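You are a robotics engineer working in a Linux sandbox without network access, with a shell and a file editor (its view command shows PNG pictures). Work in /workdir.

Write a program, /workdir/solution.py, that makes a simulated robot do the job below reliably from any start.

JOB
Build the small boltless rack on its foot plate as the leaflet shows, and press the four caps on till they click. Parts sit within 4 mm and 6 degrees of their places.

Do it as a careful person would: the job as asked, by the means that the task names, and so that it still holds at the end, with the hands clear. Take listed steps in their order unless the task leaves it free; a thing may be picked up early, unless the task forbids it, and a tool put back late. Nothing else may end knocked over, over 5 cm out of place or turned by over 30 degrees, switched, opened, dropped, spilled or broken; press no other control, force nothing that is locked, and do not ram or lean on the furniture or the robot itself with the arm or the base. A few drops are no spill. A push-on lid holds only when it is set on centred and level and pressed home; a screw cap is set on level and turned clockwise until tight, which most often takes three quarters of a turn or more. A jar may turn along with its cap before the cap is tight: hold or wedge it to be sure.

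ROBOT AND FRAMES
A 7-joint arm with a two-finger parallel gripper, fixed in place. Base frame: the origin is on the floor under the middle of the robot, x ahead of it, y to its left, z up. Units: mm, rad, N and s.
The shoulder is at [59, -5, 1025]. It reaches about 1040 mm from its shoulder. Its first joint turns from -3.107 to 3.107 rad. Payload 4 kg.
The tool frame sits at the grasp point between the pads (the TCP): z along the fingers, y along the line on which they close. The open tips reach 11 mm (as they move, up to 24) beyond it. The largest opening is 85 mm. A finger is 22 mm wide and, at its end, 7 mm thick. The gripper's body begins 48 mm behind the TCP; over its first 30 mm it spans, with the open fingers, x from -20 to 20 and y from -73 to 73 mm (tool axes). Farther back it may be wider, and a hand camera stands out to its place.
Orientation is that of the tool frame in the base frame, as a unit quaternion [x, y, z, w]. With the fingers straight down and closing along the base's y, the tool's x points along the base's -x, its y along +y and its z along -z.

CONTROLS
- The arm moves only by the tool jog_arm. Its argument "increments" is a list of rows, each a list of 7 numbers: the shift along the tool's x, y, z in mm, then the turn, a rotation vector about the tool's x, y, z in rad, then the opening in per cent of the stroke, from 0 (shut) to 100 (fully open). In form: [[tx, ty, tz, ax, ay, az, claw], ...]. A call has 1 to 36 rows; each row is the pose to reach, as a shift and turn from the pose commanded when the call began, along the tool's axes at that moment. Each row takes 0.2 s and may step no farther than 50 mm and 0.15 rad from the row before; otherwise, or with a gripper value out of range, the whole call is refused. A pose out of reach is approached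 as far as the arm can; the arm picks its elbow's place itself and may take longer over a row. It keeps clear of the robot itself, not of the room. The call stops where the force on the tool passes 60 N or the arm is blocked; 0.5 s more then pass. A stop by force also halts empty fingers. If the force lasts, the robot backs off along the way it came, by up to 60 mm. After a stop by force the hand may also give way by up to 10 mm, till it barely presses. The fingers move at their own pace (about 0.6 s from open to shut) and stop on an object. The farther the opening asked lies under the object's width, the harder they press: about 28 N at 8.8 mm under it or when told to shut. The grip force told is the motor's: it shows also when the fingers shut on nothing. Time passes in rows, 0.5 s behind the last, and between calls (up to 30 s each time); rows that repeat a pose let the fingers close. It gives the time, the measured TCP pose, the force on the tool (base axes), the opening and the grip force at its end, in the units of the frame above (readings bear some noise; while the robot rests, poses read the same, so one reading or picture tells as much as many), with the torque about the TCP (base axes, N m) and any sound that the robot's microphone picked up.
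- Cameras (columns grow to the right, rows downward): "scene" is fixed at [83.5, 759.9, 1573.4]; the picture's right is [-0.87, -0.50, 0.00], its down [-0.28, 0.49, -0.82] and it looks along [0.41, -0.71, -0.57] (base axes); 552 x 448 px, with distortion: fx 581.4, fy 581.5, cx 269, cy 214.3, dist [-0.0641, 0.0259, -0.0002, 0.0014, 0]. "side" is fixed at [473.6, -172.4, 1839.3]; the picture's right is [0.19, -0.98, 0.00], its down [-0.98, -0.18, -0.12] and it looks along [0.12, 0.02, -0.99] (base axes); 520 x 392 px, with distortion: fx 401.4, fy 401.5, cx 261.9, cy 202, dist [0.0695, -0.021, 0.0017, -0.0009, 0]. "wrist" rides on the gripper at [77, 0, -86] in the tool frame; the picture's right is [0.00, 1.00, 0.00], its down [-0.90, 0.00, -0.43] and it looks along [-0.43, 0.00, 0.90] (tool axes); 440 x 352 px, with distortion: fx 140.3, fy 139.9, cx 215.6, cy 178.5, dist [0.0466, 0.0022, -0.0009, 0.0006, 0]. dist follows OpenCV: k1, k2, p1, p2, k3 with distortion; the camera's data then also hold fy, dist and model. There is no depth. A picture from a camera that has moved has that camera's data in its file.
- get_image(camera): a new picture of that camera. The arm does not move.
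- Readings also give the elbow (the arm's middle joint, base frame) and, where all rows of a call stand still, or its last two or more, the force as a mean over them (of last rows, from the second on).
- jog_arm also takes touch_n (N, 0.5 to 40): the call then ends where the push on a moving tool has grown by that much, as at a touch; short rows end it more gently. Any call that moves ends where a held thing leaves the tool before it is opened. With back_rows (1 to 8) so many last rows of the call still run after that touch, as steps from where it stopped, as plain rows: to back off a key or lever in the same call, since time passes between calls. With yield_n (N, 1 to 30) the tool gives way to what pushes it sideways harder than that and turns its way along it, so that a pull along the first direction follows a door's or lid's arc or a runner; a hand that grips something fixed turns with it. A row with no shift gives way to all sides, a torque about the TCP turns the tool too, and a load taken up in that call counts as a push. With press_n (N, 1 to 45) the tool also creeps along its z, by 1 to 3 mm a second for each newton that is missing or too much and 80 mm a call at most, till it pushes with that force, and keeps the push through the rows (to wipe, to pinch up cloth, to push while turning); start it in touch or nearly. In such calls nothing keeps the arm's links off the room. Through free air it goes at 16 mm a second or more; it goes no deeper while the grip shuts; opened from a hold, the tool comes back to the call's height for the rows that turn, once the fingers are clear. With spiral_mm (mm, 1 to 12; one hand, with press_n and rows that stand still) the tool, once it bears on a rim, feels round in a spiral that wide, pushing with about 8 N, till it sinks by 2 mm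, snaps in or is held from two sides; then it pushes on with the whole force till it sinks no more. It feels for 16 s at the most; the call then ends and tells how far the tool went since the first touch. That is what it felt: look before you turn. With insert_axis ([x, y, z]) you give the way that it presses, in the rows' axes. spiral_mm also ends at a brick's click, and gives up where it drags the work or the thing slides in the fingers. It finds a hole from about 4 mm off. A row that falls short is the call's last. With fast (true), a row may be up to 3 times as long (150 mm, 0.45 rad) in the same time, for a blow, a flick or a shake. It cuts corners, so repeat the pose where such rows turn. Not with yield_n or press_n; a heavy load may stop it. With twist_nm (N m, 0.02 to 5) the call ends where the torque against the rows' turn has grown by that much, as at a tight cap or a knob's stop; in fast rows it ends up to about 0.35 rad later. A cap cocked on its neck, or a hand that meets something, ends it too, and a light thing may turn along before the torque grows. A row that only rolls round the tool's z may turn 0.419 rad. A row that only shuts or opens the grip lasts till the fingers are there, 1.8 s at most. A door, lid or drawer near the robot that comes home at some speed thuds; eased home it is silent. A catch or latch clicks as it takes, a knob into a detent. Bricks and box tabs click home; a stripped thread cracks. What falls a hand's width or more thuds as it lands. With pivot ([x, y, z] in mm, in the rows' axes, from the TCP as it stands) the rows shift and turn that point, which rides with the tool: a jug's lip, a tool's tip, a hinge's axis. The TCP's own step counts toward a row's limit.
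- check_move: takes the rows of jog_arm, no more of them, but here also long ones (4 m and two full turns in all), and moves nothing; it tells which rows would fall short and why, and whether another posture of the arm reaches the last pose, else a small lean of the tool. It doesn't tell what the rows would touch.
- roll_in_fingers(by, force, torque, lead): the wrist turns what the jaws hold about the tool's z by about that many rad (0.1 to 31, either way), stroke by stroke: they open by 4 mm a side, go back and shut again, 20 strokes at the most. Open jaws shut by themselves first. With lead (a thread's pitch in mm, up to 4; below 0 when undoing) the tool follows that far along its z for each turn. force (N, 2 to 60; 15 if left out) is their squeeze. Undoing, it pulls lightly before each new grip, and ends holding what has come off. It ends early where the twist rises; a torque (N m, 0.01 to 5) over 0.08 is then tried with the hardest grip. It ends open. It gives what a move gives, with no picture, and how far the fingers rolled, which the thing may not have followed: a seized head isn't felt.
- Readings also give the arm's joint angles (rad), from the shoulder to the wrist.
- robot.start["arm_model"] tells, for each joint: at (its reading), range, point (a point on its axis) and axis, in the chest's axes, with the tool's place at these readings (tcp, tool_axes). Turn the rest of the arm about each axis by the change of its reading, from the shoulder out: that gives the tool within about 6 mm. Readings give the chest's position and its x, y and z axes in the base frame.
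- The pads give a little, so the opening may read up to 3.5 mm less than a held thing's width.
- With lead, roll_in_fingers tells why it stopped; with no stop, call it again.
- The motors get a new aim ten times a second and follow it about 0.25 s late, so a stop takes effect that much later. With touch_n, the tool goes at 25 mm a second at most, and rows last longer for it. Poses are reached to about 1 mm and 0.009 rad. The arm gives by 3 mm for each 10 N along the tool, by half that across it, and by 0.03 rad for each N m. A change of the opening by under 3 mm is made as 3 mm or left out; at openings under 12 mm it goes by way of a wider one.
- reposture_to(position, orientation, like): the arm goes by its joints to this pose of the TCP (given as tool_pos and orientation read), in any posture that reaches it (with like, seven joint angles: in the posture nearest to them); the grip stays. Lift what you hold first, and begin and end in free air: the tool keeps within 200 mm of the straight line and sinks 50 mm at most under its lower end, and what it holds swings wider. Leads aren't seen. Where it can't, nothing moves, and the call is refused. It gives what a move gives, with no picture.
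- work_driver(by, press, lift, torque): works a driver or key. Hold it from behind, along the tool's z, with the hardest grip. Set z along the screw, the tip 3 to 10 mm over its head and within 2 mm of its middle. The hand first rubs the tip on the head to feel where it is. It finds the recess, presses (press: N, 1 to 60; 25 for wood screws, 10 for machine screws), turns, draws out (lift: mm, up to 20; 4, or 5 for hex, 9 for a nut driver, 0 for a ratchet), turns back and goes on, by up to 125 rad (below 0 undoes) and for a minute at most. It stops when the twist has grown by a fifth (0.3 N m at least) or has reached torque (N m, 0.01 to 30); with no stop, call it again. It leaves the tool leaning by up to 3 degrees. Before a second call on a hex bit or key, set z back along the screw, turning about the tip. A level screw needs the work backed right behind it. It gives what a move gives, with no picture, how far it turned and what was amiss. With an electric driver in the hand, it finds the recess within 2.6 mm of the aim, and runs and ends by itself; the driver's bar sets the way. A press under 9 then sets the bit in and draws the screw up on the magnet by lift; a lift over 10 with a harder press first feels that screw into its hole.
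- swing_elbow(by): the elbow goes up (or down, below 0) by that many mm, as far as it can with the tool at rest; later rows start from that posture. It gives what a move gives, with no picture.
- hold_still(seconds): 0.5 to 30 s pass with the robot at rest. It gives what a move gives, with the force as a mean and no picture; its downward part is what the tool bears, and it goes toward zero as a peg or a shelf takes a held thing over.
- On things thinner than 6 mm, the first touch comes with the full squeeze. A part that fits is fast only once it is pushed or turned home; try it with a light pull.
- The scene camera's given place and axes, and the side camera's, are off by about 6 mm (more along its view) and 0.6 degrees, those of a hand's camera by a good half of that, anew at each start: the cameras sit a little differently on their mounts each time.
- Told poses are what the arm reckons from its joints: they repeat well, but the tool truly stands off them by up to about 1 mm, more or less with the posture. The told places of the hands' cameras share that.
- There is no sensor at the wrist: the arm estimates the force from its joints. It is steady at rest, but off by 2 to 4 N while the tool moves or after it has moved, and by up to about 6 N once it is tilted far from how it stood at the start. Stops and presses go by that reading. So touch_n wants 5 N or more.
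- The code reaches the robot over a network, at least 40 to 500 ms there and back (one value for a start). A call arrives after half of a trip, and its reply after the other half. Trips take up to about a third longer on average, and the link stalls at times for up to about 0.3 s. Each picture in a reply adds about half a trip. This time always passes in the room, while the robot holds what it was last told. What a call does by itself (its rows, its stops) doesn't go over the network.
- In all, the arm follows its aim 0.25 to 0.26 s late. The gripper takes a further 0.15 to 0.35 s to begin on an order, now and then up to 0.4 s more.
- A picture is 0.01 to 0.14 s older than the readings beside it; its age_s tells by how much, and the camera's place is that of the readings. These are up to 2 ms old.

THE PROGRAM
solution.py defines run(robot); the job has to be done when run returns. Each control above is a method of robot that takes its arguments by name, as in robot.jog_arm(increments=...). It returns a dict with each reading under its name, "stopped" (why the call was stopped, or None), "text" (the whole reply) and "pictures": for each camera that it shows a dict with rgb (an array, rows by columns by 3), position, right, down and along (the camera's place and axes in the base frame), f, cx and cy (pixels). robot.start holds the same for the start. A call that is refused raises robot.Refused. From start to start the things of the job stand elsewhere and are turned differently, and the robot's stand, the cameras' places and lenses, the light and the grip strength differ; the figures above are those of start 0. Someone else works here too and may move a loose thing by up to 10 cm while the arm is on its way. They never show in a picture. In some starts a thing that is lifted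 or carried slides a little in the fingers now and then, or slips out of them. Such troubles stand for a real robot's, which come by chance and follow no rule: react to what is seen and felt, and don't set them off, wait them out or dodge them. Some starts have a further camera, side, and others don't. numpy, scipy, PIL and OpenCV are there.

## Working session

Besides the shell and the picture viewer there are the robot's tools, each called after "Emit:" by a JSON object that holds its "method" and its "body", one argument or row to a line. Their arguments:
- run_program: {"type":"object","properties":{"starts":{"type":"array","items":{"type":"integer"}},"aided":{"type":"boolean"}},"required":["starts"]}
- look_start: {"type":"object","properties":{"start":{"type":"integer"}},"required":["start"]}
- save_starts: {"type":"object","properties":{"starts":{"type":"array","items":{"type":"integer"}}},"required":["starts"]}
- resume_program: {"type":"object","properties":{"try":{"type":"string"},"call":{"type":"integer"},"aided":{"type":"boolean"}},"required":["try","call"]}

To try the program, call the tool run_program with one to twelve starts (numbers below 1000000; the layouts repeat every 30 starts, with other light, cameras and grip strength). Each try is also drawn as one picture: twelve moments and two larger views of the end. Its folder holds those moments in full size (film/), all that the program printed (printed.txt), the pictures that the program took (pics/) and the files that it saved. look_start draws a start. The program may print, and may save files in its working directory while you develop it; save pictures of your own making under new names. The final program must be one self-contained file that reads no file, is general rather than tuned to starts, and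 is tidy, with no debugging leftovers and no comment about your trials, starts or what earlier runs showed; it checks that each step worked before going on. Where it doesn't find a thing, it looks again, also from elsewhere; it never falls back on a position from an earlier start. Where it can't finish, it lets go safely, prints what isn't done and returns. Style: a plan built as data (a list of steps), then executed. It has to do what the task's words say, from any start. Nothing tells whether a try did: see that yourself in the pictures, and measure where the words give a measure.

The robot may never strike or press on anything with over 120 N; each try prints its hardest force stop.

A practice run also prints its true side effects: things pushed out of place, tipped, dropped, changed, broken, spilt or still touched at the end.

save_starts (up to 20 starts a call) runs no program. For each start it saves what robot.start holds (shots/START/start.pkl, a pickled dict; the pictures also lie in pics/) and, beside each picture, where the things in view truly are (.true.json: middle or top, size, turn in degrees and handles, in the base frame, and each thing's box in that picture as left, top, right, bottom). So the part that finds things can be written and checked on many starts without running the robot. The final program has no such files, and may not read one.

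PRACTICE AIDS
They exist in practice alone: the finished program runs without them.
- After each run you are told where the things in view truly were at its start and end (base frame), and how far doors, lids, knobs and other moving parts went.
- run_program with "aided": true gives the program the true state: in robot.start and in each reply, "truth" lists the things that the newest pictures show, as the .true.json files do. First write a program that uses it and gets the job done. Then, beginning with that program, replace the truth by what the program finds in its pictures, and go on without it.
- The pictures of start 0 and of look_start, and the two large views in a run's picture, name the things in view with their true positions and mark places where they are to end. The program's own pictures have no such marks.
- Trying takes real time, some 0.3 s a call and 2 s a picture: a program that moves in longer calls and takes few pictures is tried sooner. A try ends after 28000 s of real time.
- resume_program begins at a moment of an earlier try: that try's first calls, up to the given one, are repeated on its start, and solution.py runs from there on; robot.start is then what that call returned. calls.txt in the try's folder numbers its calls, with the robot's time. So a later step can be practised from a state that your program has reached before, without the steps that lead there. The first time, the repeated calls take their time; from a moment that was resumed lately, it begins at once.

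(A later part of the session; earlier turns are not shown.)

```bash
cd /workdir && ls && wc -l src/*.py && cat build.sh && cat src/g_build.py
```

```text
build.sh
chk.py
debug_tail.py
dev.py
dev_old.py
dropper.py
e1.py
ed.py
eheld.py
exp.json
exp_drop.py
explib.py
k.py
lg.sh
log.txt
m0.png
m1.png
m2.png
m3.png
m4.png
mkheld.py
mont.py
near.py
pics
resid.py
runs
scramble.py
shots
solution.py
src
src_011
src_013
src_020
src_022
start0
sv.sh
t1.py
t10.py
t11.py
t12.py
t13.py
t14.py
t15.py
t16.py
t2.py
t3.py
t4.py
t5.py
t6.py
t7.py
t8.py
t9.py
t9o.py
tdet.py
tdet2.py
tdrop.py
theld.py
tplan.py
tr.py
tsim.py
v1.png
v2.png
view.py
view2.py
  135 src/a_geometry.py
  146 src/b_parts.py
  285 src/c_view.py
  295 src/d_find.py
  410 src/e_plan.py
   96 src/f_arm.py
  578 src/g_build.py
 1945 total
#!/bin/bash
cd /workdir
if [ "$1" = final ]; then cat src/*.py > solution.py; else cat src/*.py debug_tail.py $1 > solution.py; fi
python -c "import solution" && echo built
# ---------------------------------------------------------------- the job

BEAM_DROP, DECK_DROP = 14.4, 8.0
# How far above its seat a part is lined up, and from what height on down it is in.
HOVER = {POST: 42.0, BEAM: 68.0, DECK: 54.0, CAP: 22.0}
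ENTERED = {POST: 17.0, BEAM: 9.0, DECK: 5.5, CAP: 8.0}
SLIDE = {POST: 34, BEAM: 18, DECK: 18, CAP: 14}  # how far a part can slide down in the fingers and still be held
CORNERS, SIDES = list(itertools.product((-1, 1), repeat=2)), [(0, -1), (0, 1)]
PLACES = {POST: CORNERS, BEAM: SIDES, DECK: [(0, 0)], CAP: CORNERS}
HOME = (0, 500, 1060, 0, -0.2, 0)
# Where the hand stands to look the table over, in the planner's coordinates with the bearing in degrees.
SURVEY = [(bearing, 450, 1030, 0, 0, roll)
          for bearing, roll in ((52, -0.3), (30, 0.5), (8, -0.5), (-14, 0.5), (-36, -0.5), (-54, 0.3))] + \
         [(bearing, 660, 1010, 0, -0.4, roll)
          for bearing, roll in ((-44, -0.2), (-26, 0.4), (-8, -0.4), (10, 0.4), (28, -0.4), (46, 0.2))] + \
         [(bearing, 365, 1005, 0, 0, 2.3) for bearing in (32, 2, -28)]
OUTSKIRTS = [(bearing, 350, 995, 0, 0, -2.4) for bearing in (-42, -14, 14, 42)] + \
            [(bearing, 800, 1070, 0, -0.6, 0) for bearing in (36, 20, 4, -12, -28, -44)]
SURVEY_SKEWS = [(0, 0, 0, 0, 0, 0), (7, -10, -15, 0, 0, 0.3), (-7, 20, -5, 0, -0.1, -0.3)]
SEARCH = [radius * np.array([math.cos(a), math.sin(a), 0])
          for radius, count in ((0, 2), (1.4, 6), (2.8, 10)) for a in np.arange(count) * 2 * np.pi / count]

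Step = namedtuple('Step', 'title action site', defaults=[()])


def turns(shape):
    """The turns that leave a shape as it is."""
    count = 4 if shape is CAP else 2
    return np.array([pose(turn(Z, 2 * np.pi * k / count)) for k in range(count)])


def misplacement(part, T):
    """How far the farthest corner of a part is from where it would be at pose T."""
    corners = part.shape.corners
    return np.linalg.norm(each(T @ turns(part.shape), corners) - apply(part.T, corners), axis=2).max(1).min()


def separation(part, other):
    """The gap between two parts as seen from above."""
    first, second = (apply(p.T, p.shape.points)[:, :2] for p in (part, other))
    return KDTree(first).query(second)[0].min()


class Builder:
    """Knows where the parts are, and carries out the steps of the plan."""

    def __init__(self, robot):
        self.arm = Arm(robot)
        self.parts, self.camera, self.surveys = [], None, 0
        self.planner = Planner(self.arm.shoulder, self.parts)
        self.held = self.in_hand = self.grasp = self.doubtful = None
        self.site, self.pressed = np.eye(4), set()

    # ---- where things are and belong

    def all(self, shape):
        return [p for p in self.parts if p.shape is shape]

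    @property
    def plate(self):
        if not self.all(PLATE):
            raise Trouble('the foot plate was not found')
        return self.all(PLATE)[0]

    def nominal(self, shape, place):
        """Where the leaflet puts a part; a place is a pair of signs along and across the plate."""
        beam = SOCKET_FLOOR + POCKET_TOP - BEAM_DROP
        height = {POST: SOCKET_FLOOR, BEAM: beam, DECK: beam + 24 - DECK_DROP,
                  CAP: SOCKET_FLOOR + POST_LENGTH - CAP_DEPTH}[shape]
        return self.plate.T @ shift((SOCKET_X * place[0], SOCKET_Y * place[1], height))

    def at(self, shape, place):
        """The part that sits at a place of the rack, if any."""
        T = self.nominal(shape, place)
        return next((p for p in self.all(shape) if p is not self.held and misplacement(p, T) < 6.5), None)

    def filled(self):
        """The sites of the rack, each a shape and a place, at which a part sits."""
        places = [(shape, place) for shape in PLACES for place in PLACES[shape]] if self.all(PLATE) else []
        return [site for site in places if self.at(*site)]

    def fitted(self):
        return [self.at(*site) for site in self.filled()]

    def loose(self):
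        fitted = self.fitted()
        return [p for p in self.parts if p.shape in PLACES and p not in fitted]

    def removable(self):
        """The fitted parts that bear no other. Caps overhang the deck, and one that has clicked locks the rack."""
        bearing = [part for site in self.filled() for part in self.bearers(*site)]
        free = [part for part in self.fitted() if part not in bearing]
        return [] if self.pressed else [part for part in free if part.shape is CAP] or free

    def relocate(self, part, T):
        """Notes a new pose of a part; the plate takes along what is fitted on it."""
        for other in self.fitted() if part.shape is PLATE else ():
            other.T = T @ inv(part.T) @ other.T
        part.T = T

    def bearers(self, shape, place):
        """The parts that take a part at this place."""
        if shape is POST:
            return [self.plate]
        wanted = {CAP: [(POST, place)], BEAM: [(POST, (i, place[1])) for i in (-1, 1)],
                  DECK: [(BEAM, side) for side in SIDES] + [(POST, corner) for corner in CORNERS]}
        parts = [self.at(*bearer) for bearer in wanted[shape]]
        if None in parts:
            raise Trouble(f'what should bear the {shape.name} is not in place')
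        return parts

    def seat(self, shape, place, bearers):
        """Where a part goes, given how its bearers stand."""
        T = self.nominal(shape, place)
        if shape is CAP:
            top = apply(bearers[0].T, POST_LENGTH * Z)
            return pose(turn(Z, math.atan2(bearers[0].T[1, 0], bearers[0].T[0, 0])), np.r_[top[:2], T[2, 3]])
        if shape is BEAM:
            ends = [min(apply(post.T, [(s * 13, 0, POCKET_TOP) for s in (-1, 1)]),
                        key=lambda p: np.linalg.norm(p - T[:3, 3])) for post in bearers]
            along = unit((ends[1] - ends[0]) * (1, 1, 0))
            return pose(aligning(T[:3, 0], along) @ T[:3, :3], np.r_[np.mean(ends, 0)[:2], T[2, 3]])
        if shape is DECK:
            beams, posts = [inv(T) @ p.T for p in bearers[:2]], [inv(T) @ p.T for p in bearers[2:]]
            yaw = np.mean([math.atan(B[1, 0] / B[0, 0]) for B in beams])
            return T @ pose(turn(Z, yaw), (np.mean([P[0, 3] for P in posts]), np.mean([B[1, 3] for B in beams]), 0))
        return T

    # ---- looking

    def look(self):
        return View(self.camera, *self.arm.picture())

    def look_round(self, part):
        """Pictures of a part from two sides."""
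        height = 150 if part.shape in (BEAM, DECK) else 70
        views = []
        for T in sorted(self.planner.viewpoints(part.centre, height, self.arm.opening),
                        key=lambda T: gap(T, self.arm.tool)):
            self.travel(T)
            views.append(self.look())
        return views

    def others(self, part):
        return [p for p in self.parts if p is not part]

    def tour(self, stations):
        """Pictures from those of the stations that are free, each time from slightly other places."""
        stations = np.add(stations, SURVEY_SKEWS[self.surveys % len(SURVEY_SKEWS)])
        stations = self.planner.poses(np.c_[np.radians(stations[:, 0]), stations[:, 1:]])
        roomy = self.planner.clearance(stations, 85, self.planner.room()) > 15
        shots = []
        for T in stations[roomy & np.isfinite(self.planner.strain(stations))]:
            if self.route(T):
                self.travel(T)
                shots.append(self.arm.picture())
        if self.camera is None:
            self.calibrate(shots)
        return [View(self.camera, *shot) for shot in shots]

    def calibrate(self, shots):
        """Finds the table, and how the camera sits on its mount."""
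        self.camera = Camera([picture for picture, _, _ in shots])
        views = [View(self.camera, *shot) for shot in shots]
        self.camera.table = table_top(views)
        large = []
        for shape in (PLATE, LEAFLET, DECK):
            large += filter(None, [find_flat(shape, views, large)])
        fit({p: RESTING for p in large if p.shape is not LEAFLET}, views, large, (3, 3, 2, 1.5, 1, 1, 0.7), True)

    def survey(self):
        """Looks the whole table over: checks the known parts and finds the others."""
        self.go_home()
        self.arm.grip(85)
        first, views = not self.parts, self.tour(SURVEY)
        self.review(views)
        self.doubtful = None
        self.search(views, 0.52)
        if missing(self.parts):
            views += self.tour(OUTSKIRTS)
            self.search(views, 0.42)
        if first:
            lying = [p for p in self.parts if p.shape is not LEAFLET]
            fit({p: RESTING for p in lying}, views, self.parts, (1.5, 1, 0.7), True)
        self.surveys += 1

    def review(self, views):
        """Forgets the parts that are no longer where they were, and one that gave trouble, to find them anew."""
        fitted = self.fitted()
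        for part in list(self.parts):
            trial = Part(part.shape, part.T)
            fit({trial: RESTING}, views, self.others(part), (2, 1.5, 1, 0.7))
            seen = agreement(trial, views, self.others(part))
            gone = seen.judged > 30 and (seen.outline < (0.3 if part in fitted else 0.45) or seen.colour < 0.3)
            if gone or part is self.doubtful:
                self.parts.remove(part)
            elif seen.judged > 30 and part not in fitted:
                self.relocate(part, trial.T)

    def search(self, views, least):
        """Finds missing parts in the views, and looks closely at those that have fallen or been moved."""
        known = list(self.parts)
        near = np.linalg.norm(FLOOR_PLAN - self.arm.shoulder[:2], axis=2) < 980
        find_missing(self.parts, views, ndimage.binary_dilation(self.camera.table, iterations=3) & near, least)
        for plate in self.all(PLATE):  # its corners keep their names, however often it is found anew
            plate.T = self.site = min(plate.T @ turns(PLATE), key=lambda T: gap(T, self.site)[1])
        if self.all(PLATE) and self.at(DECK, (0, 0)):  # it hides the beams, and could not lie there without them
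            self.parts[:] = [p for p in self.parts if p.shape is not BEAM] + \
                [Part(BEAM, self.nominal(BEAM, side)) for side in SIDES]
        for part in [p for p in self.loose() if p not in known]:
            if self.surveys or not stands_on_table(part):
                both, others = self.look_round(part) + views, self.others(part)
                part.T = best_fit(part.shape, lookalikes(part), FREE, both, others)[0].T
                settle(part, both, others)
                orient(part, both, others)
                if quality(part, both, others) < 0.4:
                    self.parts.remove(part)

    def watch(self, view):
        """Raises trouble if the table shows where a near part should be."""
        for part in self.parts:
            if part is not self.held and np.linalg.norm(part.centre - view.eye) < 400:
                seen = agreement(part, [view], self.parts)
                if seen.judged > 20 and seen.bare > 0.5 and seen.outline < 0.4:
                    raise Trouble(f'the {part.shape.name} is not where it was')

    def confirm(self, part, view):
        """Corrects a resting part's pose from a near view."""
        trial = Part(part.shape, part.T)
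        fit({trial: RESTING}, [view], self.others(part), (4, 3, 2, 1.5, 1, 0.7))
        seen = agreement(trial, [view], self.others(part))
        if seen.outline < 0.35 or seen.bare > 0.3:
            raise Trouble(f'the {part.shape.name} is not where it was')
        part.T = trial.T

    def see_held(self, view):
        """Finds how the part sits in the fingers, where it may have slid down and turned."""
        part, others = self.held, self.others(self.held)
        before, closing = view.tool @ self.in_hand, view.tool[:3, 1]
        pivot, across = apply(before, self.grasp.contact), unit(np.cross(closing, Z))
        frame = pose(np.c_[across, closing, np.cross(across, closing)])
        swing = 0.003 if part.shape is CAP else 0.04  # a cap is too small to show its tilt

        def trial(drop, angle, move, twist, reaches):
            guess = Part(part.shape, shift(-drop * Z) @ about(pivot, turn(closing, angle)) @ before)
            fit({guess: stiffness(frame, move, twist, pivot - guess.centre)}, [view], others, reaches)
            seen = agreement(guess, [view], others)
            score = (seen.outline * seen.judged + 6) / (seen.judged + 20) - seen.bare - gap(guess.T, before)[1] / 2
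            return score, seen.outline, guess.T

        score, _, part.T = trial(0, 0, (0.5, 0.3, 0.1), (0.005, 0.008, 0.005), (2, 1.5, 1, 0.7))
        angles = (0,) if part.shape is CAP else 0.06 * np.arange(-3, 4)
        slides = itertools.product(range(0, SLIDE[part.shape], 4), angles)
        better, outline, slid = max((trial(drop, angle, (0.7, 0.3, 3), (0.003, swing, 0.003), (3, 2, 1.5, 1, 0.7))
                                     for drop, angle in slides), key=lambda result: result[0])
        if better > score + 0.1 and outline > 0.5:
            part.T = slid
        self.in_hand = inv(view.tool) @ part.T

    def see_rack(self, views, parts):
        """Corrects the poses of the plate and of the given parts on it from near views."""
        plate, trial = self.plate, Part(PLATE, self.plate.T)
        tie = stiffness(np.eye(4), (2, 2, 0.5), (0.002, 0.002, 0.01))
        fit({trial: tie}, views, self.others(plate), (2, 1.5, 1, 0.7))
        self.relocate(plate, trial.T)
        tie = stiffness(np.eye(4), (0.8, 0.8, 0.1), (0.002, 0.002, 0.03))
        fit({p: tie for p in parts if p is not plate}, views, self.parts, (1.5, 1, 0.7))
        seen = agreement(plate, views, self.parts)
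        if seen.judged > 80 and seen.outline < 0.25:
            raise Trouble('the foot plate is not where it was')

    def inspect(self, part, place):
        """Checks from two sides that a part which was let go sits at its place."""
        shape, bearers = part.shape, self.bearers(part.shape, place)
        part.T = self.seat(shape, place, bearers)
        views = self.look_round(part)
        self.see_rack(views, [part] + bearers)
        tilts = [(0, 0, 0)] + [sign * 0.06 * axis for sign in (-1, 1) for axis in (X, Y)]
        guesses = [part.T] + [raised(part.T @ pose(turn(tilt)), 6) for tilt in tilts]
        free, score = best_fit(shape, guesses, stiffness(np.eye(4), 3, 0.03), views, self.others(part))
        if score > quality(part, views, self.others(part)) + 0.1 and misplacement(free, part.T) > 5.5:
            part.T = free.T
        if score < 0.35 or self.at(shape, place) is not part:
            raise Trouble(f'the {shape.name} does not sit at its place')

    # ---- moving

    def route(self, T):
        load = apply(self.in_hand, self.held.shape.points) if self.held else None
        return self.planner.route(self.arm.tool, T, self.arm.opening, self.planner.room(self.held), load)

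    def travel(self, T):
        """Takes the hand, and what it holds, along a free path to a pose."""
        corners = self.route(T)
        if corners is None:
            raise Trouble('there is no free path')
        path = []
        for p, q in zip(corners, corners[1:]):
            size = max(np.linalg.norm((q - p)[:3] * (max(p[1], q[1]), 1, 1)) / 42,
                       (abs(q[0] - p[0]) + np.linalg.norm(q[3:5] - p[3:5]) + abs(q[5] - p[5])) / 0.13)
            shares = np.linspace(0, 1, math.ceil(1.7 * size) + 3)[1:]
            path += [p + (q - p) * s for s in shares - 0.7 * np.sin(2 * np.pi * shares) / (2 * np.pi)]
        self.arm.follow(self.planner.poses(path))
        if self.held and not self.gripping():
            raise Trouble(f'the {self.held.shape.name} fell out of the fingers')

    def rise_clear(self, height):
        """Raises the hand by up to a height, as far as the arm reaches."""
        column = np.array([raised(self.arm.tool, h) for h in spaced(0, height, 10)])
        reachable = np.cumprod(self.planner.posture(column)[1] < 730).sum()
        if reachable > 1:
            self.arm.move(column[reachable - 1], 10)

    def go_home(self):
        """Raises the empty hand and brings the arm into its usual posture."""
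        if self.arm.tool[2, 3] < 1000:
            high = self.planner.poses((self.planner.polar(self.arm.tool[:3, 3])[0], *HOME[1:]))[0]
            if self.route(high) is None:
                self.rise_clear(1000 - self.arm.tool[2, 3])
            self.travel(high)
        here = self.planner.coordinates(self.arm.tool)
        if abs(self.arm.joints[2]) > 1 or self.arm.joints[1] < 0 or abs(self.arm.joints[6]) > 1.8:
            home = self.planner.poses((np.clip(here[0], -0.8, 0.8), *HOME[1:]))
            if not self.arm.reposture(home[0], self.planner.posture(home)[0][0]):
                here[5] += 2 * np.pi * np.sign(self.arm.joints[6]) * (here[5] * self.arm.joints[6] < -2)
                self.arm.follow(self.planner.poses(np.linspace(here, (here[0], *HOME[1:]), 34)[1:]))
                self.arm.reposture(home[0], self.planner.posture(home)[0][0])

    def gripping(self):
        """Whether the fingers stand as far apart as the part of the last grasp is wide."""
        width = self.grasp.width
        return max(1.2, width - 3.5) < self.arm.opening < width + 2.5

    def take(self, move):
        """Looks at the part from above its grip, grips it and lifts it. Fails where it lies otherwise than planned."""
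        part, arm, planned = move.part, self.arm, move.part.T
        arm.grip(move.opening)
        self.travel(raised(part.T @ move.roll @ move.G, move.rise))
        view = self.look()
        self.watch(view)
        self.confirm(part, view)
        tool = part.T @ move.roll @ move.G
        if misplacement(part, planned) > 2 and not self.planner.approachable(
                part, part.T, tool, move.width, ((move.opening - move.width) / 2,)):
            return False
        arm.reach(raised(tool, move.rise))
        if arm.feel(tool, 10, 5):
            arm.move(raised(tool, move.rise))
            raise Trouble(f'the hand met something on its way down to the {part.shape.name}')
        arm.grip(0)
        self.grasp = move
        if not self.gripping():
            arm.grip(move.opening)
            arm.move(raised(tool, move.rise))
            raise Trouble(f'the fingers did not close on the {part.shape.name}')
        in_hand = inv(arm.tool) @ part.T
        contact = apply(in_hand, move.contact)
        squared = about(contact, aligning(in_hand[:3, :3] @ move.G[:3, 1], Y))
        self.held, self.in_hand = part, shift(-contact[1] * Y) @ squared @ in_hand
        arm.move(raised(arm.tool, 30), 8)
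        return True

    def let_go(self):
        """Opens the fingers and withdraws the hand upward."""
        part, arm = self.held, self.arm
        part.T, self.held = arm.tool @ self.in_hand, None
        arm.grip(max(13, self.grasp.width + 7))
        self.rise_clear(self.planner.rise(part.shape, part.T, arm.tool))

    def set_down(self, T):
        """Puts the held part down at a pose on the table."""
        part = self.held
        self.travel(raised(T @ inv(self.in_hand), 25))
        view = self.look()
        self.see_held(view)
        self.watch(view)
        self.arm.reach(raised(T @ inv(self.in_hand), 20))
        self.arm.feel(raised(T @ inv(self.in_hand), -4), 6, 1.5)
        self.let_go()
        part.T = T

    def insert(self, goal, place):
        """Lines the held part up over its seat by sight, and lowers it in by feel."""
        arm, shape = self.arm, self.held.shape
        bearers = self.bearers(shape, place)
        variant = inv(self.seat(shape, place, bearers)) @ goal

        def target(height, offset=(0, 0, 0)):
            return raised(self.seat(shape, place, bearers) @ shift(offset) @ variant @ inv(self.in_hand), height)

        def line_up(height):
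            for _ in range(3):
                view = self.look()
                self.see_held(view)
                self.see_rack([view], bearers)
                distance, angle = gap(arm.tool, target(height))
                if distance < 2.5 and angle < 0.02:
                    return
                arm.reach(target(height))

        def entered(offset):
            arm.feel(target(-4, offset))
            height = arm.tool[2, 3] - target(0)[2, 3]
            if not 3 < height < ENTERED[shape]:
                return height <= 3
            arm.feel(target(-4, offset), 12)
            self.see_held(self.look())
            return gap(arm.tool, target(0))[1] < (0.035 if shape in (BEAM, DECK) else 0.15)

        height = HOVER[shape]
        self.travel(target(height))
        arm.clicked = False
        for count, offset in enumerate(SEARCH):
            if count in (0, 1, 4, 8, 13):
                line_up(height)
            arm.reach(target(height, offset))
            if entered(offset):
                return self.let_go()
            height = max(arm.tool[2, 3] - target(0)[2, 3], ENTERED[shape]) + 8
            arm.move(raised(arm.tool, 8), 6)
        raise Trouble(f'the {shape.name} would not go in')

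    def recover(self):
        """Gets the hand empty and free after trouble."""
        part = self.held
        if part and not self.gripping():
            self.parts.remove(part)
            self.held = None
        self.rise_clear(60 if self.arm.tool[2, 3] < 1000 else 0)
        if self.held:
            part.T = self.arm.tool @ self.in_hand
            for T in itertools.islice(self.planner.refuges(part, self.in_hand, self.grasp.width, self.camera.table), 8):
                if self.route(raised(T @ inv(self.in_hand), 25)):
                    self.set_down(T)
                    break
            else:
                self.arm.feel(raised(self.arm.tool, TABLE - self.arm.tool[2, 3]), 6)
                self.let_go()
            self.doubtful = part

    def set_aside(self, part):
        """Moves a part to a free spot on the table; tells whether it could."""
        for _ in range(2):
            move = self.planner.way_aside(part, self.camera.table)
            if move and self.take(move):
                self.set_down(move.goal)
                return True
        return False

    def extricate(self, part):
        """Sets aside the parts that hem one in, the nearest first, till that one can be set aside too."""
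        fixtures = [p for p in self.parts if p.shape not in PLACES]
        if Planner(self.arm.shoulder, fixtures).way_aside(part, self.camera.table):
            for _ in range(8):
                if self.set_aside(part):
                    return
                neighbours = self.removable() + [p for p in self.loose() if p is not part and separation(p, part) < 50]
                if not any(map(self.set_aside, sorted(neighbours, key=lambda p: separation(p, part)))):
                    return

    # ---- the steps

    def clear_site(self):
        """Sets aside the loose parts that the rack would hem in before their turn comes."""
        shapes = list(PLACES)
        for part in [p for p in self.loose() if separation(p, self.plate) < 130]:
            stages = shapes[:shapes.index(part.shape) + 1]
            nearer = shift(5 * unit((part.centre - self.plate.centre) * (1, 1, 0)))
            rack = [Part(shape, nearer @ self.nominal(shape, place)) for shape in stages for place in PLACES[shape]]
            fitted = self.fitted()
            rest = [p for p in self.parts if p not in fitted and p.shape not in stages[:-1]]
            if not Planner(self.arm.shoulder, rack + rest).way_aside(part, self.camera.table):
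                self.extricate(part)

    def next_move(self, shape, place):
        """The best move to bring a loose part to a place or nearer to it; else the part is freed for a new start."""
        seat = self.seat(shape, place, self.bearers(shape, place))
        tips = 0.08 * np.arange(-5, 6) if shape is BEAM else (0,)  # a tipped beam can be set farther out
        goals = [(seat @ S @ about(5 * Z, turn(X, tip)), 2 * (tip != 0) + 12 * abs(tip))
                 for S in turns(shape) for tip in tips]
        loose = [p for p in self.loose() if p.shape is shape]
        if not loose:
            raise Trouble(f'no loose {shape.name} was found')
        move = self.planner.choose(loose, goals, HOVER[shape], self.camera.table)
        if move is None:
            for part in loose:
                self.extricate(part)
            raise Trouble(f'no {shape.name} could be reached')
        return move

    def put(self, shape, place):
        """Brings a loose part to its place on the rack, by way of the table if it must be gripped anew."""
        self.planner.visited.clear()
        for _ in range(7):
            if self.at(shape, place):
                return
            if abs(self.arm.joints[2]) > 1.3:
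                self.go_home()
            move = self.next_move(shape, place)
            if not self.take(move):
                continue
            if not move.final:
                self.set_down(move.goal)
                self.planner.visited.append(move.goal)
                continue
            self.insert(move.goal, place)
            if shape is CAP:
                (self.pressed.add if self.arm.clicked else self.pressed.discard)(place)
            return self.inspect(move.part, place)
        raise Trouble(f'the {shape.name} could not be brought to its place')

    def press(self, shape, place):
        """Presses a cap home with the tips of the shut fingers, till it is heard to click."""
        self.put(shape, place)
        if place in self.pressed:
            return
        arm, cap = self.arm, self.at(shape, place)
        self.inspect(cap, place)
        tool = self.planner.pressing_pose(cap)
        if tool is None:
            raise Trouble('the cap cannot be reached')
        arm.grip(0)
        self.travel(raised(tool, 12))
        arm.clicked = False
        for force in (34, 40, 45):
            arm.reach(raised(tool, 12))
            if not arm.feel(raised(tool, -10), 8):
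                raise Trouble('the cap is not where it was')
            arm.bear_down(force)
            arm.move(raised(tool, 12), 6)
            if arm.clicked:
                self.pressed.add(place)
                return self.rise_clear(30)
        raise Trouble('the cap did not click')

    def done(self, step):
        """Whether a step's result stands, by the latest pictures and the clicks that were heard."""
        if not step.site:
            return True
        return step.site in self.filled() and (step.action == 'put' or step.site[1] in self.pressed)

    def make_plan(self):
        """The steps in the leaflet's order; places far from the robot come first."""
        def sites(shape):
            radius = {place: self.planner.polar(self.nominal(shape, place)[:3, 3])[1] for place in PLACES[shape]}
            return enumerate(((shape, place) for place in sorted(radius, key=radius.get, reverse=True)), 1)

        plan = [Step('clear round the plate', 'clear_site')]
        plan += [Step(f'stand post {n}', 'put', site) for n, site in sites(POST)]
        plan += [Step(f'hook in beam {n}', 'put', site) for n, site in sites(BEAM)]
        plan += [Step('lay the deck on', 'put', site) for _, site in sites(DECK)]
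        plan += [Step(f'set cap {n} on', 'put', site) for n, site in sites(CAP)]
        plan += [Step(f'press cap {n} home', 'press', site) for n, site in sites(CAP)]
        return plan


def run(robot):
    """Works through the plan. After trouble, and at the end, the table is surveyed and what is missing is done."""
    builder, plan, setbacks = Builder(robot), [], Counter()
    while max(setbacks.values(), default=0) < 6:
        title = 'look the table over'
        try:
            builder.recover()
            builder.survey()
            plan = plan or builder.make_plan()
            if all(map(builder.done, plan)):
                print('The rack is built and its four caps have clicked home.')
                return
            for step in plan:
                title = step.title
                getattr(builder, step.action)(*step.site)
            setbacks['last look'] += 1
        except (Trouble, ValueError) as trouble:  # a fit without a solution raises ValueError
            print(f'{title}: {trouble}')
            setbacks[title] += 1
    with contextlib.suppress(Trouble, ValueError):
        builder.recover()
    print('Not done:', ', '.join(step.title for step in plan if not builder.done(step)) or 'the whole rack')
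```

```bash
cd /workdir && cat src/e_plan.py
```

```text
# ---------------------------------------------------------------- grips and paths

UPPER_ARM, FOREARM, HAND_LENGTH = 420.8, 314.4, 309.5
CAMERA_PLACE = np.array([77.0, 0, -86])
FACING_OUT = np.diag([1.0, -1, -1])
MAX_LEAN, END_OPENING = 1.17, 30
METRIC = np.array([600, 1, 1, 250, 250, 200])

# G is the tool's pose in the part's frame, contact the point between the pads, and roll a small turn about that point
# for the pick alone; final tells a move onto the rack from one onto the table.
Grips = namedtuple('Grips', 'G width contact cost')
Move = namedtuple('Move', 'part G width contact roll opening rise goal final')


@functools.cache
def hand_points(opening):
    """Points on the hand at an opening, and the room that each should keep."""
    fingers = finger_boxes(opening)
    groups = [(skin(fingers[:4], 7.5), 0), (skin(fingers[4:], 14), 2),
              (skin(body_boxes(opening) + CAMERA_BOXES, 18), 4)]
    return np.concatenate([p for p, _ in groups]), np.concatenate([np.full(len(p), r) for p, r in groups])


@functools.cache
def grips(shape):
    """All the tool poses, in a shape's frame, in which the pads can hold it."""
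    places = {
        POST: [(axis, 20, (0, 0, z)) for axis in (0, 1) for z in (148, 136, 80, 50, 20)] + [(1, 20, (0, 0, 115))],
        BEAM: [(axis, width, (x, 0, 12)) for axis, width in ((1, 12), (2, 24)) for x in (0, -30, 30, -60, 60, -88, 88)],
        DECK: [(0, 3, (x, y, 24)) for x in (0, -85.3, 85.3) for y in (0, -20, 20, -38, 38)],
        CAP: [(axis, width, (0, 0, 8.5)) for axis, width in ((0, 27), (1, 27), (2, 17))]}[shape]
    depths = {POST: (-3, 2, 8, 16), BEAM: (-4.6, -2.2, 0, 4, 9), DECK: (0, 5, 10), CAP: (-6, -3, 0, 3, 5.5)}[shape]
    solid, body = Boxes([(np.eye(4), shape.solid)]), Boxes([(np.eye(4), shape.boxes if shape is DECK else shape.solid)])
    pad = np.array([(x, 0, -z) for x in centred(-11, 11, 2.2) for z in centred(0, 37, 2.2)])
    rows = []
    for (axis, width, contact), sign, depth in itertools.product(places, (1, -1), depths):
        closing, first = sign * np.eye(3)[axis], np.eye(3)[(axis + 1) % 3]
        tip = tip_reach(width)
        along = np.array([turn(closing, angle) @ first for angle in np.arange(32) * np.pi / 16])
        G = np.array([pose(np.c_[np.cross(closing, z), closing, z], contact - z * (tip - depth)) for z in along])
        free = solid.distance(each(G, hand_points(width + 2)[0]), 5).min(1) > 0.5
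        hand = Boxes([(np.eye(4), np.array(body_boxes(width) + CAMERA_BOXES))])
        free &= hand.distance(each(np.linalg.inv(G), shape.points), 5).min(1) > 3
        area = (body.distance(each(G, pad + tip * Z), 1) < 0).sum(1) * 2.2 ** 2
        rows += [(g, width, contact, 200 / a) for g, a in zip(G[free], area[free]) if a > 95]
    return Grips(*(np.array(column, float) for column in zip(*rows)))


@functools.cache
def end_grips():
    """Tool poses, in the deck's frame, in which the pads hold an end of its sheet by the faces; each with a cost."""
    rows = []
    for end, side, yaw, closing in itertools.product((-1, 1), (-35, 0, 35), 0.25 * np.arange(-3, 4), (Z, -Z)):
        along = turn(Z, yaw) @ X * -end
        tips = np.array([end * (89 + 11 * abs(math.sin(yaw))), side, SHEET_LEVEL])
        G = pose(np.c_[np.cross(closing, along), closing, along], tips - along * tip_reach(3))
        rows.append((G, abs(np.cross(tips, along)[2]) / 40 + abs(yaw)))
    return [np.array(column) for column in zip(*rows)]


def hang(tool, G):
    """How far a tool pose must be raised for a deck in the end grip G to reach no deeper than its ribs did."""
    return tool[2, 3] - apply(tool @ inv(G), DECK.corners)[:, 2].min() - 35


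def resting_poses(shape):
    """The ways in which a shape can be set down on the table to be gripped anew, each with a cost."""
    upright, over = [(np.eye(3), 0)], [(turn(X, np.pi), 1)]
    sideways, on_end = ([(turn(axis, sign * np.pi / 2), 1) for sign in (-1, 1)] for axis in (X, Y))
    lies = {POST: upright + sideways + [(turn(Y, sign * (np.pi / 2 - 0.08)), 1.5) for sign in (-1, 1)],
            BEAM: upright + sideways + over + on_end,
            DECK: upright,
            CAP: upright + sideways + over + on_end}[shape]
    poses = []
    for (R, cost), yaw in itertools.product(lies, np.arange(12) * np.pi / 6):
        T = pose(turn(Z, yaw) @ R) @ shift(-shape.middle)
        poses.append((raised(T, TABLE - apply(T, shape.corners)[:, 2].min()), cost))
    return poses


class Planner:
    """Chooses grips and paths that the arm can reach and that keep clear of the parts."""

    def __init__(self, shoulder, parts):
        self.shoulder, self.parts, self.visited = shoulder, parts, []

    def posture(self, Ts):
        """Joint angles with the elbow up, the distance of the wrist, and the places of elbow and wrist."""
        wrist = Ts[:, :3, 3] - HAND_LENGTH * Ts[:, :3, 2]
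        w = wrist - self.shoulder
        span = np.linalg.norm(w, axis=1)
        q1 = np.arctan2(w[:, 1], w[:, 0])
        q4 = np.arccos(np.clip((span ** 2 - UPPER_ARM ** 2 - FOREARM ** 2) / (2 * UPPER_ARM * FOREARM), -1, 1))
        q2 = np.arccos(w[:, 2] / span) - np.arctan2(FOREARM * np.sin(q4), UPPER_ARM + FOREARM * np.cos(q4))
        zero = np.zeros_like(q1)
        out, left = np.c_[np.cos(q1), np.sin(q1), zero], np.c_[-np.sin(q1), np.cos(q1), zero]
        forearm = out * np.sin(q2 + q4)[:, None] + Z * np.cos(q2 + q4)[:, None]
        M = np.stack([np.cross(left, forearm), left, forearm], 1) @ Ts[:, :3, :3] * (-1, -1, 1)
        q = np.c_[q1, q2, zero, q4, -np.arctan2(M[:, 1, 2], M[:, 0, 2]), np.arccos(np.clip(M[:, 2, 2], -1, 1)),
                  -np.arctan2(M[:, 2, 1], -M[:, 2, 0])]
        return q, span, wrist - FOREARM * forearm, wrist

    def strain(self, Ts):
        """How awkward tool poses are for the arm; infinite where it cannot safely take them."""
        q, span, _, _ = self.posture(Ts)
        q = np.c_[q[:, :4], np.abs(q[:, 4:])]
        lean = np.arccos(np.clip(-Ts[:, 2, 2], -1, 1))
        cost = (2 * ramp(span, 680, 728) ** 2 + ramp(q[:, 1], 0.3, 0.1) + ramp(q[:, 5], 0.7, 0.3)
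                + ramp(q[:, 5], 1.7, 1.95) + 0.1 * q[:, 6] + ramp(q[:, 6], 2.1, 2.8) + ramp(q[:, 4], 1.0, 2.0))
        able = ((span < 728) & (q[:, 1] > 0.02) & (q[:, 3] < 2.4) & (q[:, 4] < 2.0) & (q[:, 5] > 0.28)
                & (q[:, 5] < 1.95) & (q[:, 6] < 2.8) & (lean < MAX_LEAN))
        return np.where(able, cost + 0.8 * lean ** 2, np.inf)

    def room(self, *left_out):
        """The solid boxes of all known parts but the given ones."""
        return Boxes([(p.T, p.shape.solid) for p in self.parts if p not in left_out])

    def clearance(self, Ts, opening, room, load=None):
        """Least distance of hand, arm and load (points in the tool frame) from the room and the table."""
        points, keep = hand_points(round(opening))
        if load is not None:
            points, keep = np.r_[points, load], np.r_[keep, np.zeros(len(load))]
        points = each(Ts, points)
        hand = (np.minimum(room.distance(points, 30), points[..., 2] - TABLE + 0.5) - keep).min(1)
        _, _, elbow, wrist = self.posture(Ts)
        links = np.concatenate([each(Ts, -np.outer(spaced(190, HAND_LENGTH, 30), Z)), np.stack(
            [wrist + (elbow - wrist) * share for share in np.linspace(0.1, 0.7, 7)], 1)], 1)
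        return np.minimum(hand, np.minimum(room.distance(links, 90), links[..., 2] - TABLE).min(1) - 60)

    def polar(self, point):
        """Bearing and radius of a point from the shoulder."""
        p = point - self.shoulder
        return math.atan2(p[1], p[0]), math.hypot(*p[:2])

    def coordinates(self, T):
        """Bearing, radius, height, two angles of lean and the roll of a tool pose."""
        bearing, radius = self.polar(T[:3, 3])
        R = turn(Z, -bearing) @ T[:3, :3]
        lean = aligning(-Z, R[:, 2])
        upright = lean.T @ R
        return np.r_[bearing, radius, T[2, 3], rotvec(lean)[:2], math.atan2(upright[1, 0], upright[0, 0])]

    def poses(self, coordinates):
        """The tool poses that have these coordinates."""
        bearing, radius, height, lean_x, lean_y, roll = np.atleast_2d(coordinates).T
        R = (Rotation.from_rotvec(np.outer(bearing, Z)) * Rotation.from_rotvec(np.c_[lean_x, lean_y, 0 * roll])
             * Rotation.from_rotvec(np.outer(roll, Z)))
        Ts = np.tile(np.eye(4), (len(roll), 1, 1))
        Ts[:, :3, :3] = R.as_matrix() @ FACING_OUT
        Ts[:, :3, 3] = np.c_[self.shoulder[:2] + radius[:, None] * np.c_[np.cos(bearing), np.sin(bearing)], height]
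        return Ts

    def route(self, start, goal, opening, room, load=None):
        """Corners (as coordinates) of a short free path between two tool poses, or None.

        The room to spare must grow with the way from either end, least of all on the way straight up.
        """
        a, b = self.coordinates(start), self.coordinates(goal)
        at_a, at_b = (min(c, 0.7 * c) for c in self.clearance(np.array([start, goal]), opening, room, load))

        def length(p, q):
            return np.linalg.norm((q - p) * METRIC, axis=-1)

        def allowed(path):
            Ts = self.poses(path)
            good = np.isfinite(self.strain(Ts)) | (np.minimum(length(path, a), length(path, b)) < 30)
            from_a, from_b = (np.linalg.norm((path - end) * METRIC * (1, 1, 0.08, 1, 1, 1), axis=1) for end in (a, b))
            need = np.minimum(18, np.minimum(at_a + 0.15 * from_a, at_b + 0.15 * from_b)) - 1
            good[good] = self.clearance(Ts[good], opening, room, load) > need[good]
            return good

        def free(p, q):
            path = np.linspace(p, q, math.ceil(length(p, q) / 14) + 1)
            Ts = self.poses(path)
            smooth = np.abs(np.diff(self.posture(Ts)[0][:, 6])).max(initial=0) < 1
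            return smooth and allowed(path[::4]).all() and allowed(path).all()

        def vias(end):
            options = np.array([[end[0], end[1] - pull, end[2] + rise, *turned]
                                for rise in (30, 70, 120, 180, 240, 310) for pull in (0, 60, 140, 240)
                                for turned in (end[3:], (0, -0.4, end[5] / 2), (0, -0.8, end[5] / 2))])
            return np.r_[[end], options[allowed(options)]]

        outs, ins = vias(a), vias(b)
        out_free = functools.cache(lambda i: i == 0 or free(a, outs[i]))
        in_free = functools.cache(lambda j: j == 0 or free(ins[j], b))
        cost = length(outs, a)[:, None] + length(outs[:, None], ins[None]) + length(ins, b)[None]
        cost += 0.5 * (outs[:, None, 2] + ins[None, :, 2])
        tries = 0
        for i, j in zip(*np.unravel_index(np.argsort(cost, None), cost.shape)):
            if out_free(i) and in_free(j):
                if free(outs[i], ins[j]):
                    return [a] + [outs[i]] * int(i > 0) + [ins[j]] * int(j > 0) + [b]
                tries += 1
                if tries > 700:
                    break
        return None

    def viewpoints(self, point, height, opening):
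        """Free tool poses from which the camera sees a point aslant, from its right and from its left."""
        bearing, radius = self.polar(point)
        for side in (-1, 1):
            options = np.array([(bearing + side * 120 / radius, radius - back, point[2] + height + more, 0, -lean, 0)
                                for more in (0, 30, 60, 100, 140, 190)
                                for back, lean in ((0, -0.2), (40, 0), (80, 0), (110, 0.3), (150, 0.6))])
            Ts = self.poses(options)
            cost = self.strain(Ts) + options[:, 2] / 60
            cost[self.clearance(Ts, opening, self.room()) < 22] = np.inf
            if np.isfinite(cost.min()):
                yield Ts[cost.argmin()]

    def pressing_pose(self, cap):
        """The tool pose in which the tips of the shut fingers bear on the middle of a cap."""
        top = apply(cap.T, CAP.high * Z)
        Ts = self.poses([(self.polar(top)[0], 0, 0, 0, -lean, roll)
                         for lean in (0, 0.1, 0.2, 0.3, 0.4, 0.6) for roll in (0, -1.5, 1.5)])
        corners = each(Ts, [(x, y, tip_reach(0)) for x in (-11, 11) for y in (-7.5, 7.5)])
        lowest = corners[..., 2] < corners[..., 2].min(1, keepdims=True) + 0.5
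        Ts[:, :3, 3] += top - (corners * lowest[..., None]).sum(1) / lowest.sum(1, keepdims=True)
        cost = self.strain(raised(Ts, 15)) + self.strain(raised(Ts, -15)) + 1.5 * np.abs(Ts[:, :2, 2]).sum(1)
        cost[self.clearance(raised(Ts, 3), 0, self.room(cap)) < 2] = np.inf
        return Ts[cost.argmin()] if np.isfinite(cost.min()) else None

    @staticmethod
    def rise(shape, T, tool):
        """How far the open hand must go up from its grip to be well clear of the part."""
        return max(45.0, apply(T, shape.corners)[:, 2].max() - tool[2, 3] + 50)

    def approachable(self, part, T, tool, width, slacks, least_rise=0.0):
        """The widest opening with which the hand can come down on a part at pose T, or None."""
        rise = max(least_rise, self.rise(part.shape, T, tool))
        column = np.array([raised(tool, h) for h in spaced(0, rise, 12)])
        if not np.isfinite(self.strain(column)).all():
            return None
        room = self.room(part)
        if self.clearance(column[:1], width, room)[0] < 1.5:
            return None
        itself = Boxes([(T, part.shape.solid)])
        for slack in slacks:
            opening = max(13, width + 2 * slack)
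            if self.clearance(column, opening, room).min() > 1.5 and \
                    itself.distance(each(column, hand_points(round(opening))[0]), 5).min() > 0.5:
                return opening
        return None

    def liftable(self, part):
        """Whether nothing lies on a part."""
        room, points = self.room(part), apply(part.T, part.shape.points)
        return all(room.distance(points + h * Z, 5).min() > -3 for h in (8, 16, 24, 32))

    def holding_cost(self, shape, T, g):
        """Cost of each grip for a part at pose T: the arm's strain and the leverage of the weight."""
        lever = np.linalg.norm(((g.contact - shape.middle) @ T[:3, :3].T)[:, :2], axis=1)
        return self.strain(T @ g.G) + lever / 70

    def picks(self, part):
        """The grips that the arm can take on a part, with their rolls and costs.

        A hand that is rolled or turned a little gets farther, and the part squares itself as the fingers close.
        """
        g, rows = grips(part.shape), []
        twists = [(g.G[:, :3, 0] * angle, abs(angle)) for angle in 0.08 * np.arange(-6, 7)]
        if part.shape is CAP:
            up = np.tile(part.T[2, :3], (len(g.G), 1))
            twists += [(up * angle, abs(angle) / 2) for angle in (-0.4, -0.2, 0.2, 0.4)]
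        for twist, size in twists:
            R = Rotation.from_rotvec(twist).as_matrix()
            rolls = np.tile(np.eye(4), (len(R), 1, 1))
            rolls[:, :3, :3], rolls[:, :3, 3] = R, g.contact - np.einsum('nij,nj->ni', R, g.contact)
            rolled = g._replace(G=rolls @ g.G)
            costs = self.holding_cost(part.shape, part.T, rolled) + 0.3 * self.strain(raised(part.T @ rolled.G, 50))
            able = np.flatnonzero(np.isfinite(costs))
            rows.append((able, rolls[able], (costs + g.cost)[able] + 3 * (size > 0) + 15 * size))
        return [np.concatenate(column) for column in zip(*rows)]

    def place_costs(self, shape, goal, hover):
        """Cost of each grip at a goal; the camera should see the foot and the slots of a post."""
        g = grips(shape)
        cost = self.holding_cost(shape, goal, g) + 0.3 * self.strain(raised(goal @ g.G, hover))
        if shape is POST:
            offset = (g.G[:, :3, :3] @ CAMERA_PLACE + g.G[:, :3, 3])[:, :2]
            cost += 2 * ramp((offset * unit(g.G[:, :2, 0])).sum(1), 70, 10) + np.abs(g.contact[:, 2] - 134) / 25
            cost += 0.8 * np.abs(g.G[:, 1, 1])
        return cost

    def options(self, part, goals, hover, final):
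        """Yields (cost, move) for ways to bring a part to one of the goals, each given as (pose, cost).

        The cheapest come first, and no grip comes more than three times.
        """
        g = grips(part.shape)
        chosen, rolls, pick = self.picks(part)
        tools = part.T @ rolls @ g.G[chosen]
        costs = np.array([pick + extra + (self.place_costs(part.shape, goal, hover) if final else
                                          self.holding_cost(part.shape, goal, g))[chosen] for goal, extra in goals])
        opening = functools.cache(lambda j: self.approachable(
            part, part.T, tools[j], g.width[chosen[j]], (11, 7, 4, 2.5)))
        placeable = functools.cache(lambda i, k: self.approachable(
            part, goals[i][0], goals[i][0] @ g.G[k], g.width[k], (3.5,), hover))
        order = np.unravel_index(np.argsort(costs, None)[:np.isfinite(costs).sum()], costs.shape)
        offered = Counter()
        for i, j in itertools.islice(((i, j) for i, j in zip(*order) if offered[chosen[j]] < 3 and opening(j)), 3000):
            if placeable(i, k := chosen[j]):
                offered[k] += 1
                yield costs[i, j], Move(part, g.G[k], g.width[k], g.contact[k], rolls[j], opening(j),
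                                        self.rise(part.shape, part.T, tools[j]), goals[i][0], final)

    def connected(self, options, hover):
        """The first of the options whose part can also be carried from where it is to its goal."""
        for cost, move in itertools.islice(options, 18):
            part = move.part
            start, end = raised(part.T @ move.roll @ move.G, 30), raised(move.goal @ move.G, hover)
            if self.route(start, end, move.width, self.room(part), apply(inv(move.G), part.shape.points)):
                return cost, move
        return np.inf, None

    def free_spots(self, part, table, count=5):
        """Places on the table with most room round them, well within reach."""
        inland = ndimage.distance_transform_edt(table)[::5, ::5] * CELL
        xy = FLOOR_PLAN[::5, ::5]
        radius = np.linalg.norm(xy - self.shoulder[:2], axis=2)
        room = self.room(part)
        space = np.min([room.distance(at_height(xy, TABLE + z), 170) for z in (10, 60)], 0)
        size = np.linalg.norm(part.shape.high[:2])
        score = np.minimum(np.minimum(space, 1.5 * inland - 30), 130 + size) - 0.25 * np.abs(radius - 540)
        score -= 0.04 * np.linalg.norm(xy - part.centre[:2], axis=2)
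        spots = []
        for _ in range(count):
            spots.append(xy[np.unravel_index(score.argmax(), score.shape)])
            score[np.linalg.norm(xy - spots[-1], axis=2) < 90] = -np.inf
        return spots

    def free_rests(self, part, table):
        """Poses in which a part can rest on the table clear of the others, each with a cost."""
        room = self.room(part)
        rests = [(shift((*spot, 0)) @ T, cost)
                 for spot in self.free_spots(part, table) for T, cost in resting_poses(part.shape)]
        return [(T, cost) for T, cost in rests if room.distance(apply(T, part.shape.points)).min() > 25]

    def refuges(self, part, in_hand, width, table):
        """Yields the poses in which the held part can be set down, the handiest first."""
        rests = self.free_rests(part, table)
        costs = [self.strain(T[None] @ inv(in_hand))[0] + cost + gap(T, part.T)[1] for T, cost in rests]
        for k in np.argsort(costs):
            T = rests[k][0]
            if np.isfinite(costs[k]) and self.approachable(part, T, T @ inv(in_hand), width, (3.5,), 20):
                yield T

    def way_aside(self, part, table):
        """A move that brings a part to a free spot on the table, or None."""
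        rests = self.free_rests(part, table)
        return self.connected(self.options(part, rests, 20, False), 20)[1] if rests else None

    def straddles(self, deck, T):
        """Yields (cost, index, tool) for the end grips on a deck at pose T, with the hand tipped up to clear the table.

        The open hand slides on along its fingers, and the deck squares itself in them as it is lifted.
        """
        (G, costs), room = end_grips(), self.room(deck)
        down = -np.sign((T @ G)[:, 2, 1])
        for slope in (0.45, 0.62, 0.75):
            tools = T @ G @ np.array([about(15 * Z, turn(X, -slope * sign)) for sign in down])
            ways = np.array([tools @ shift(-back * Z) for back in (0, 25, 50)] + [raised(tools, h) for h in (60, 160)])
            strain = np.mean([self.strain(way) for way in ways], 0)
            for k in np.flatnonzero(np.isfinite(strain)):
                if self.clearance(ways[:, k], END_OPENING, room).min() > 1.5:
                    yield strain[k] + costs[k] + 4 * slope, k, tools[k]

    def way_over(self, deck, table):
        """An end grip, and the tool poses to take a deck that lies upside down and to leave it right way up."""
        rests = self.free_rests(deck, table)
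        places = [place for T, _ in rests for place in self.straddles(deck, raised(T, 17))]
        pairs = [(cost + more, k, pick, place) for cost, k, pick in self.straddles(deck, deck.T)
                 for more, j, place in places if j == k]
        offered = Counter()
        for _, k, pick, place in sorted(pairs, key=lambda pair: pair[0]):
            offered[k] += 1
            G = end_grips()[0][k]
            if offered[k] <= 3 and self.route(raised(pick, hang(pick, G) + 15), raised(place, hang(place, G) + 15), 3,
                                              self.room(deck), apply(inv(G), DECK.points)):
                return G, pick, place
        return None

    def stopovers(self, part, goals, hover, table):
        """Resting poses on the table, each with the cost of going on from there to a goal."""
        shape, g = part.shape, grips(part.shape)
        tips = np.array([(x, 0, 24) for x in (-11, 11)])
        onward = np.min([self.place_costs(shape, goal, hover) + extra for goal, extra in goals], 0) + g.cost
        stops = [(T, cost) for T, cost in self.free_rests(part, table)
                 if not any(np.less(gap(T, past), (70, 0.3)).all() for past in self.visited)]
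        if not stops:
            return []
        hold = np.array([np.where(each(T @ g.G, tips)[..., 2].min(1) > TABLE + 1,
                                  self.holding_cost(shape, T, g) + cost / 2, np.inf) for T, cost in stops])
        rest = (hold + onward).min(1)
        rest = np.minimum(rest, (hold + (hold + rest[:, None]).min(0) + g.cost).min(1) + 5)
        return [(T, cost + more) for (T, cost), more in zip(stops, rest) if np.isfinite(more)]

    def choose(self, parts, goals, hover, table):
        """The best next move to bring one of the parts to a goal, by way of the table if need be."""
        parts = [p for p in parts if self.liftable(p)] or parts
        best = min((self.connected(self.options(p, goals, hover, True), hover) for p in parts),
                   key=lambda option: option[0], default=(np.inf, None))
        for part in parts if best[0] > 8 else ():
            stops = self.stopovers(part, goals, hover, table)
            cost, move = self.connected(self.options(part, stops, 20, False), 20) if stops else (np.inf, None)
            best = min(best, (cost + 2 + 4 * len(self.visited), move), key=lambda option: option[0])
        return best[1]
```

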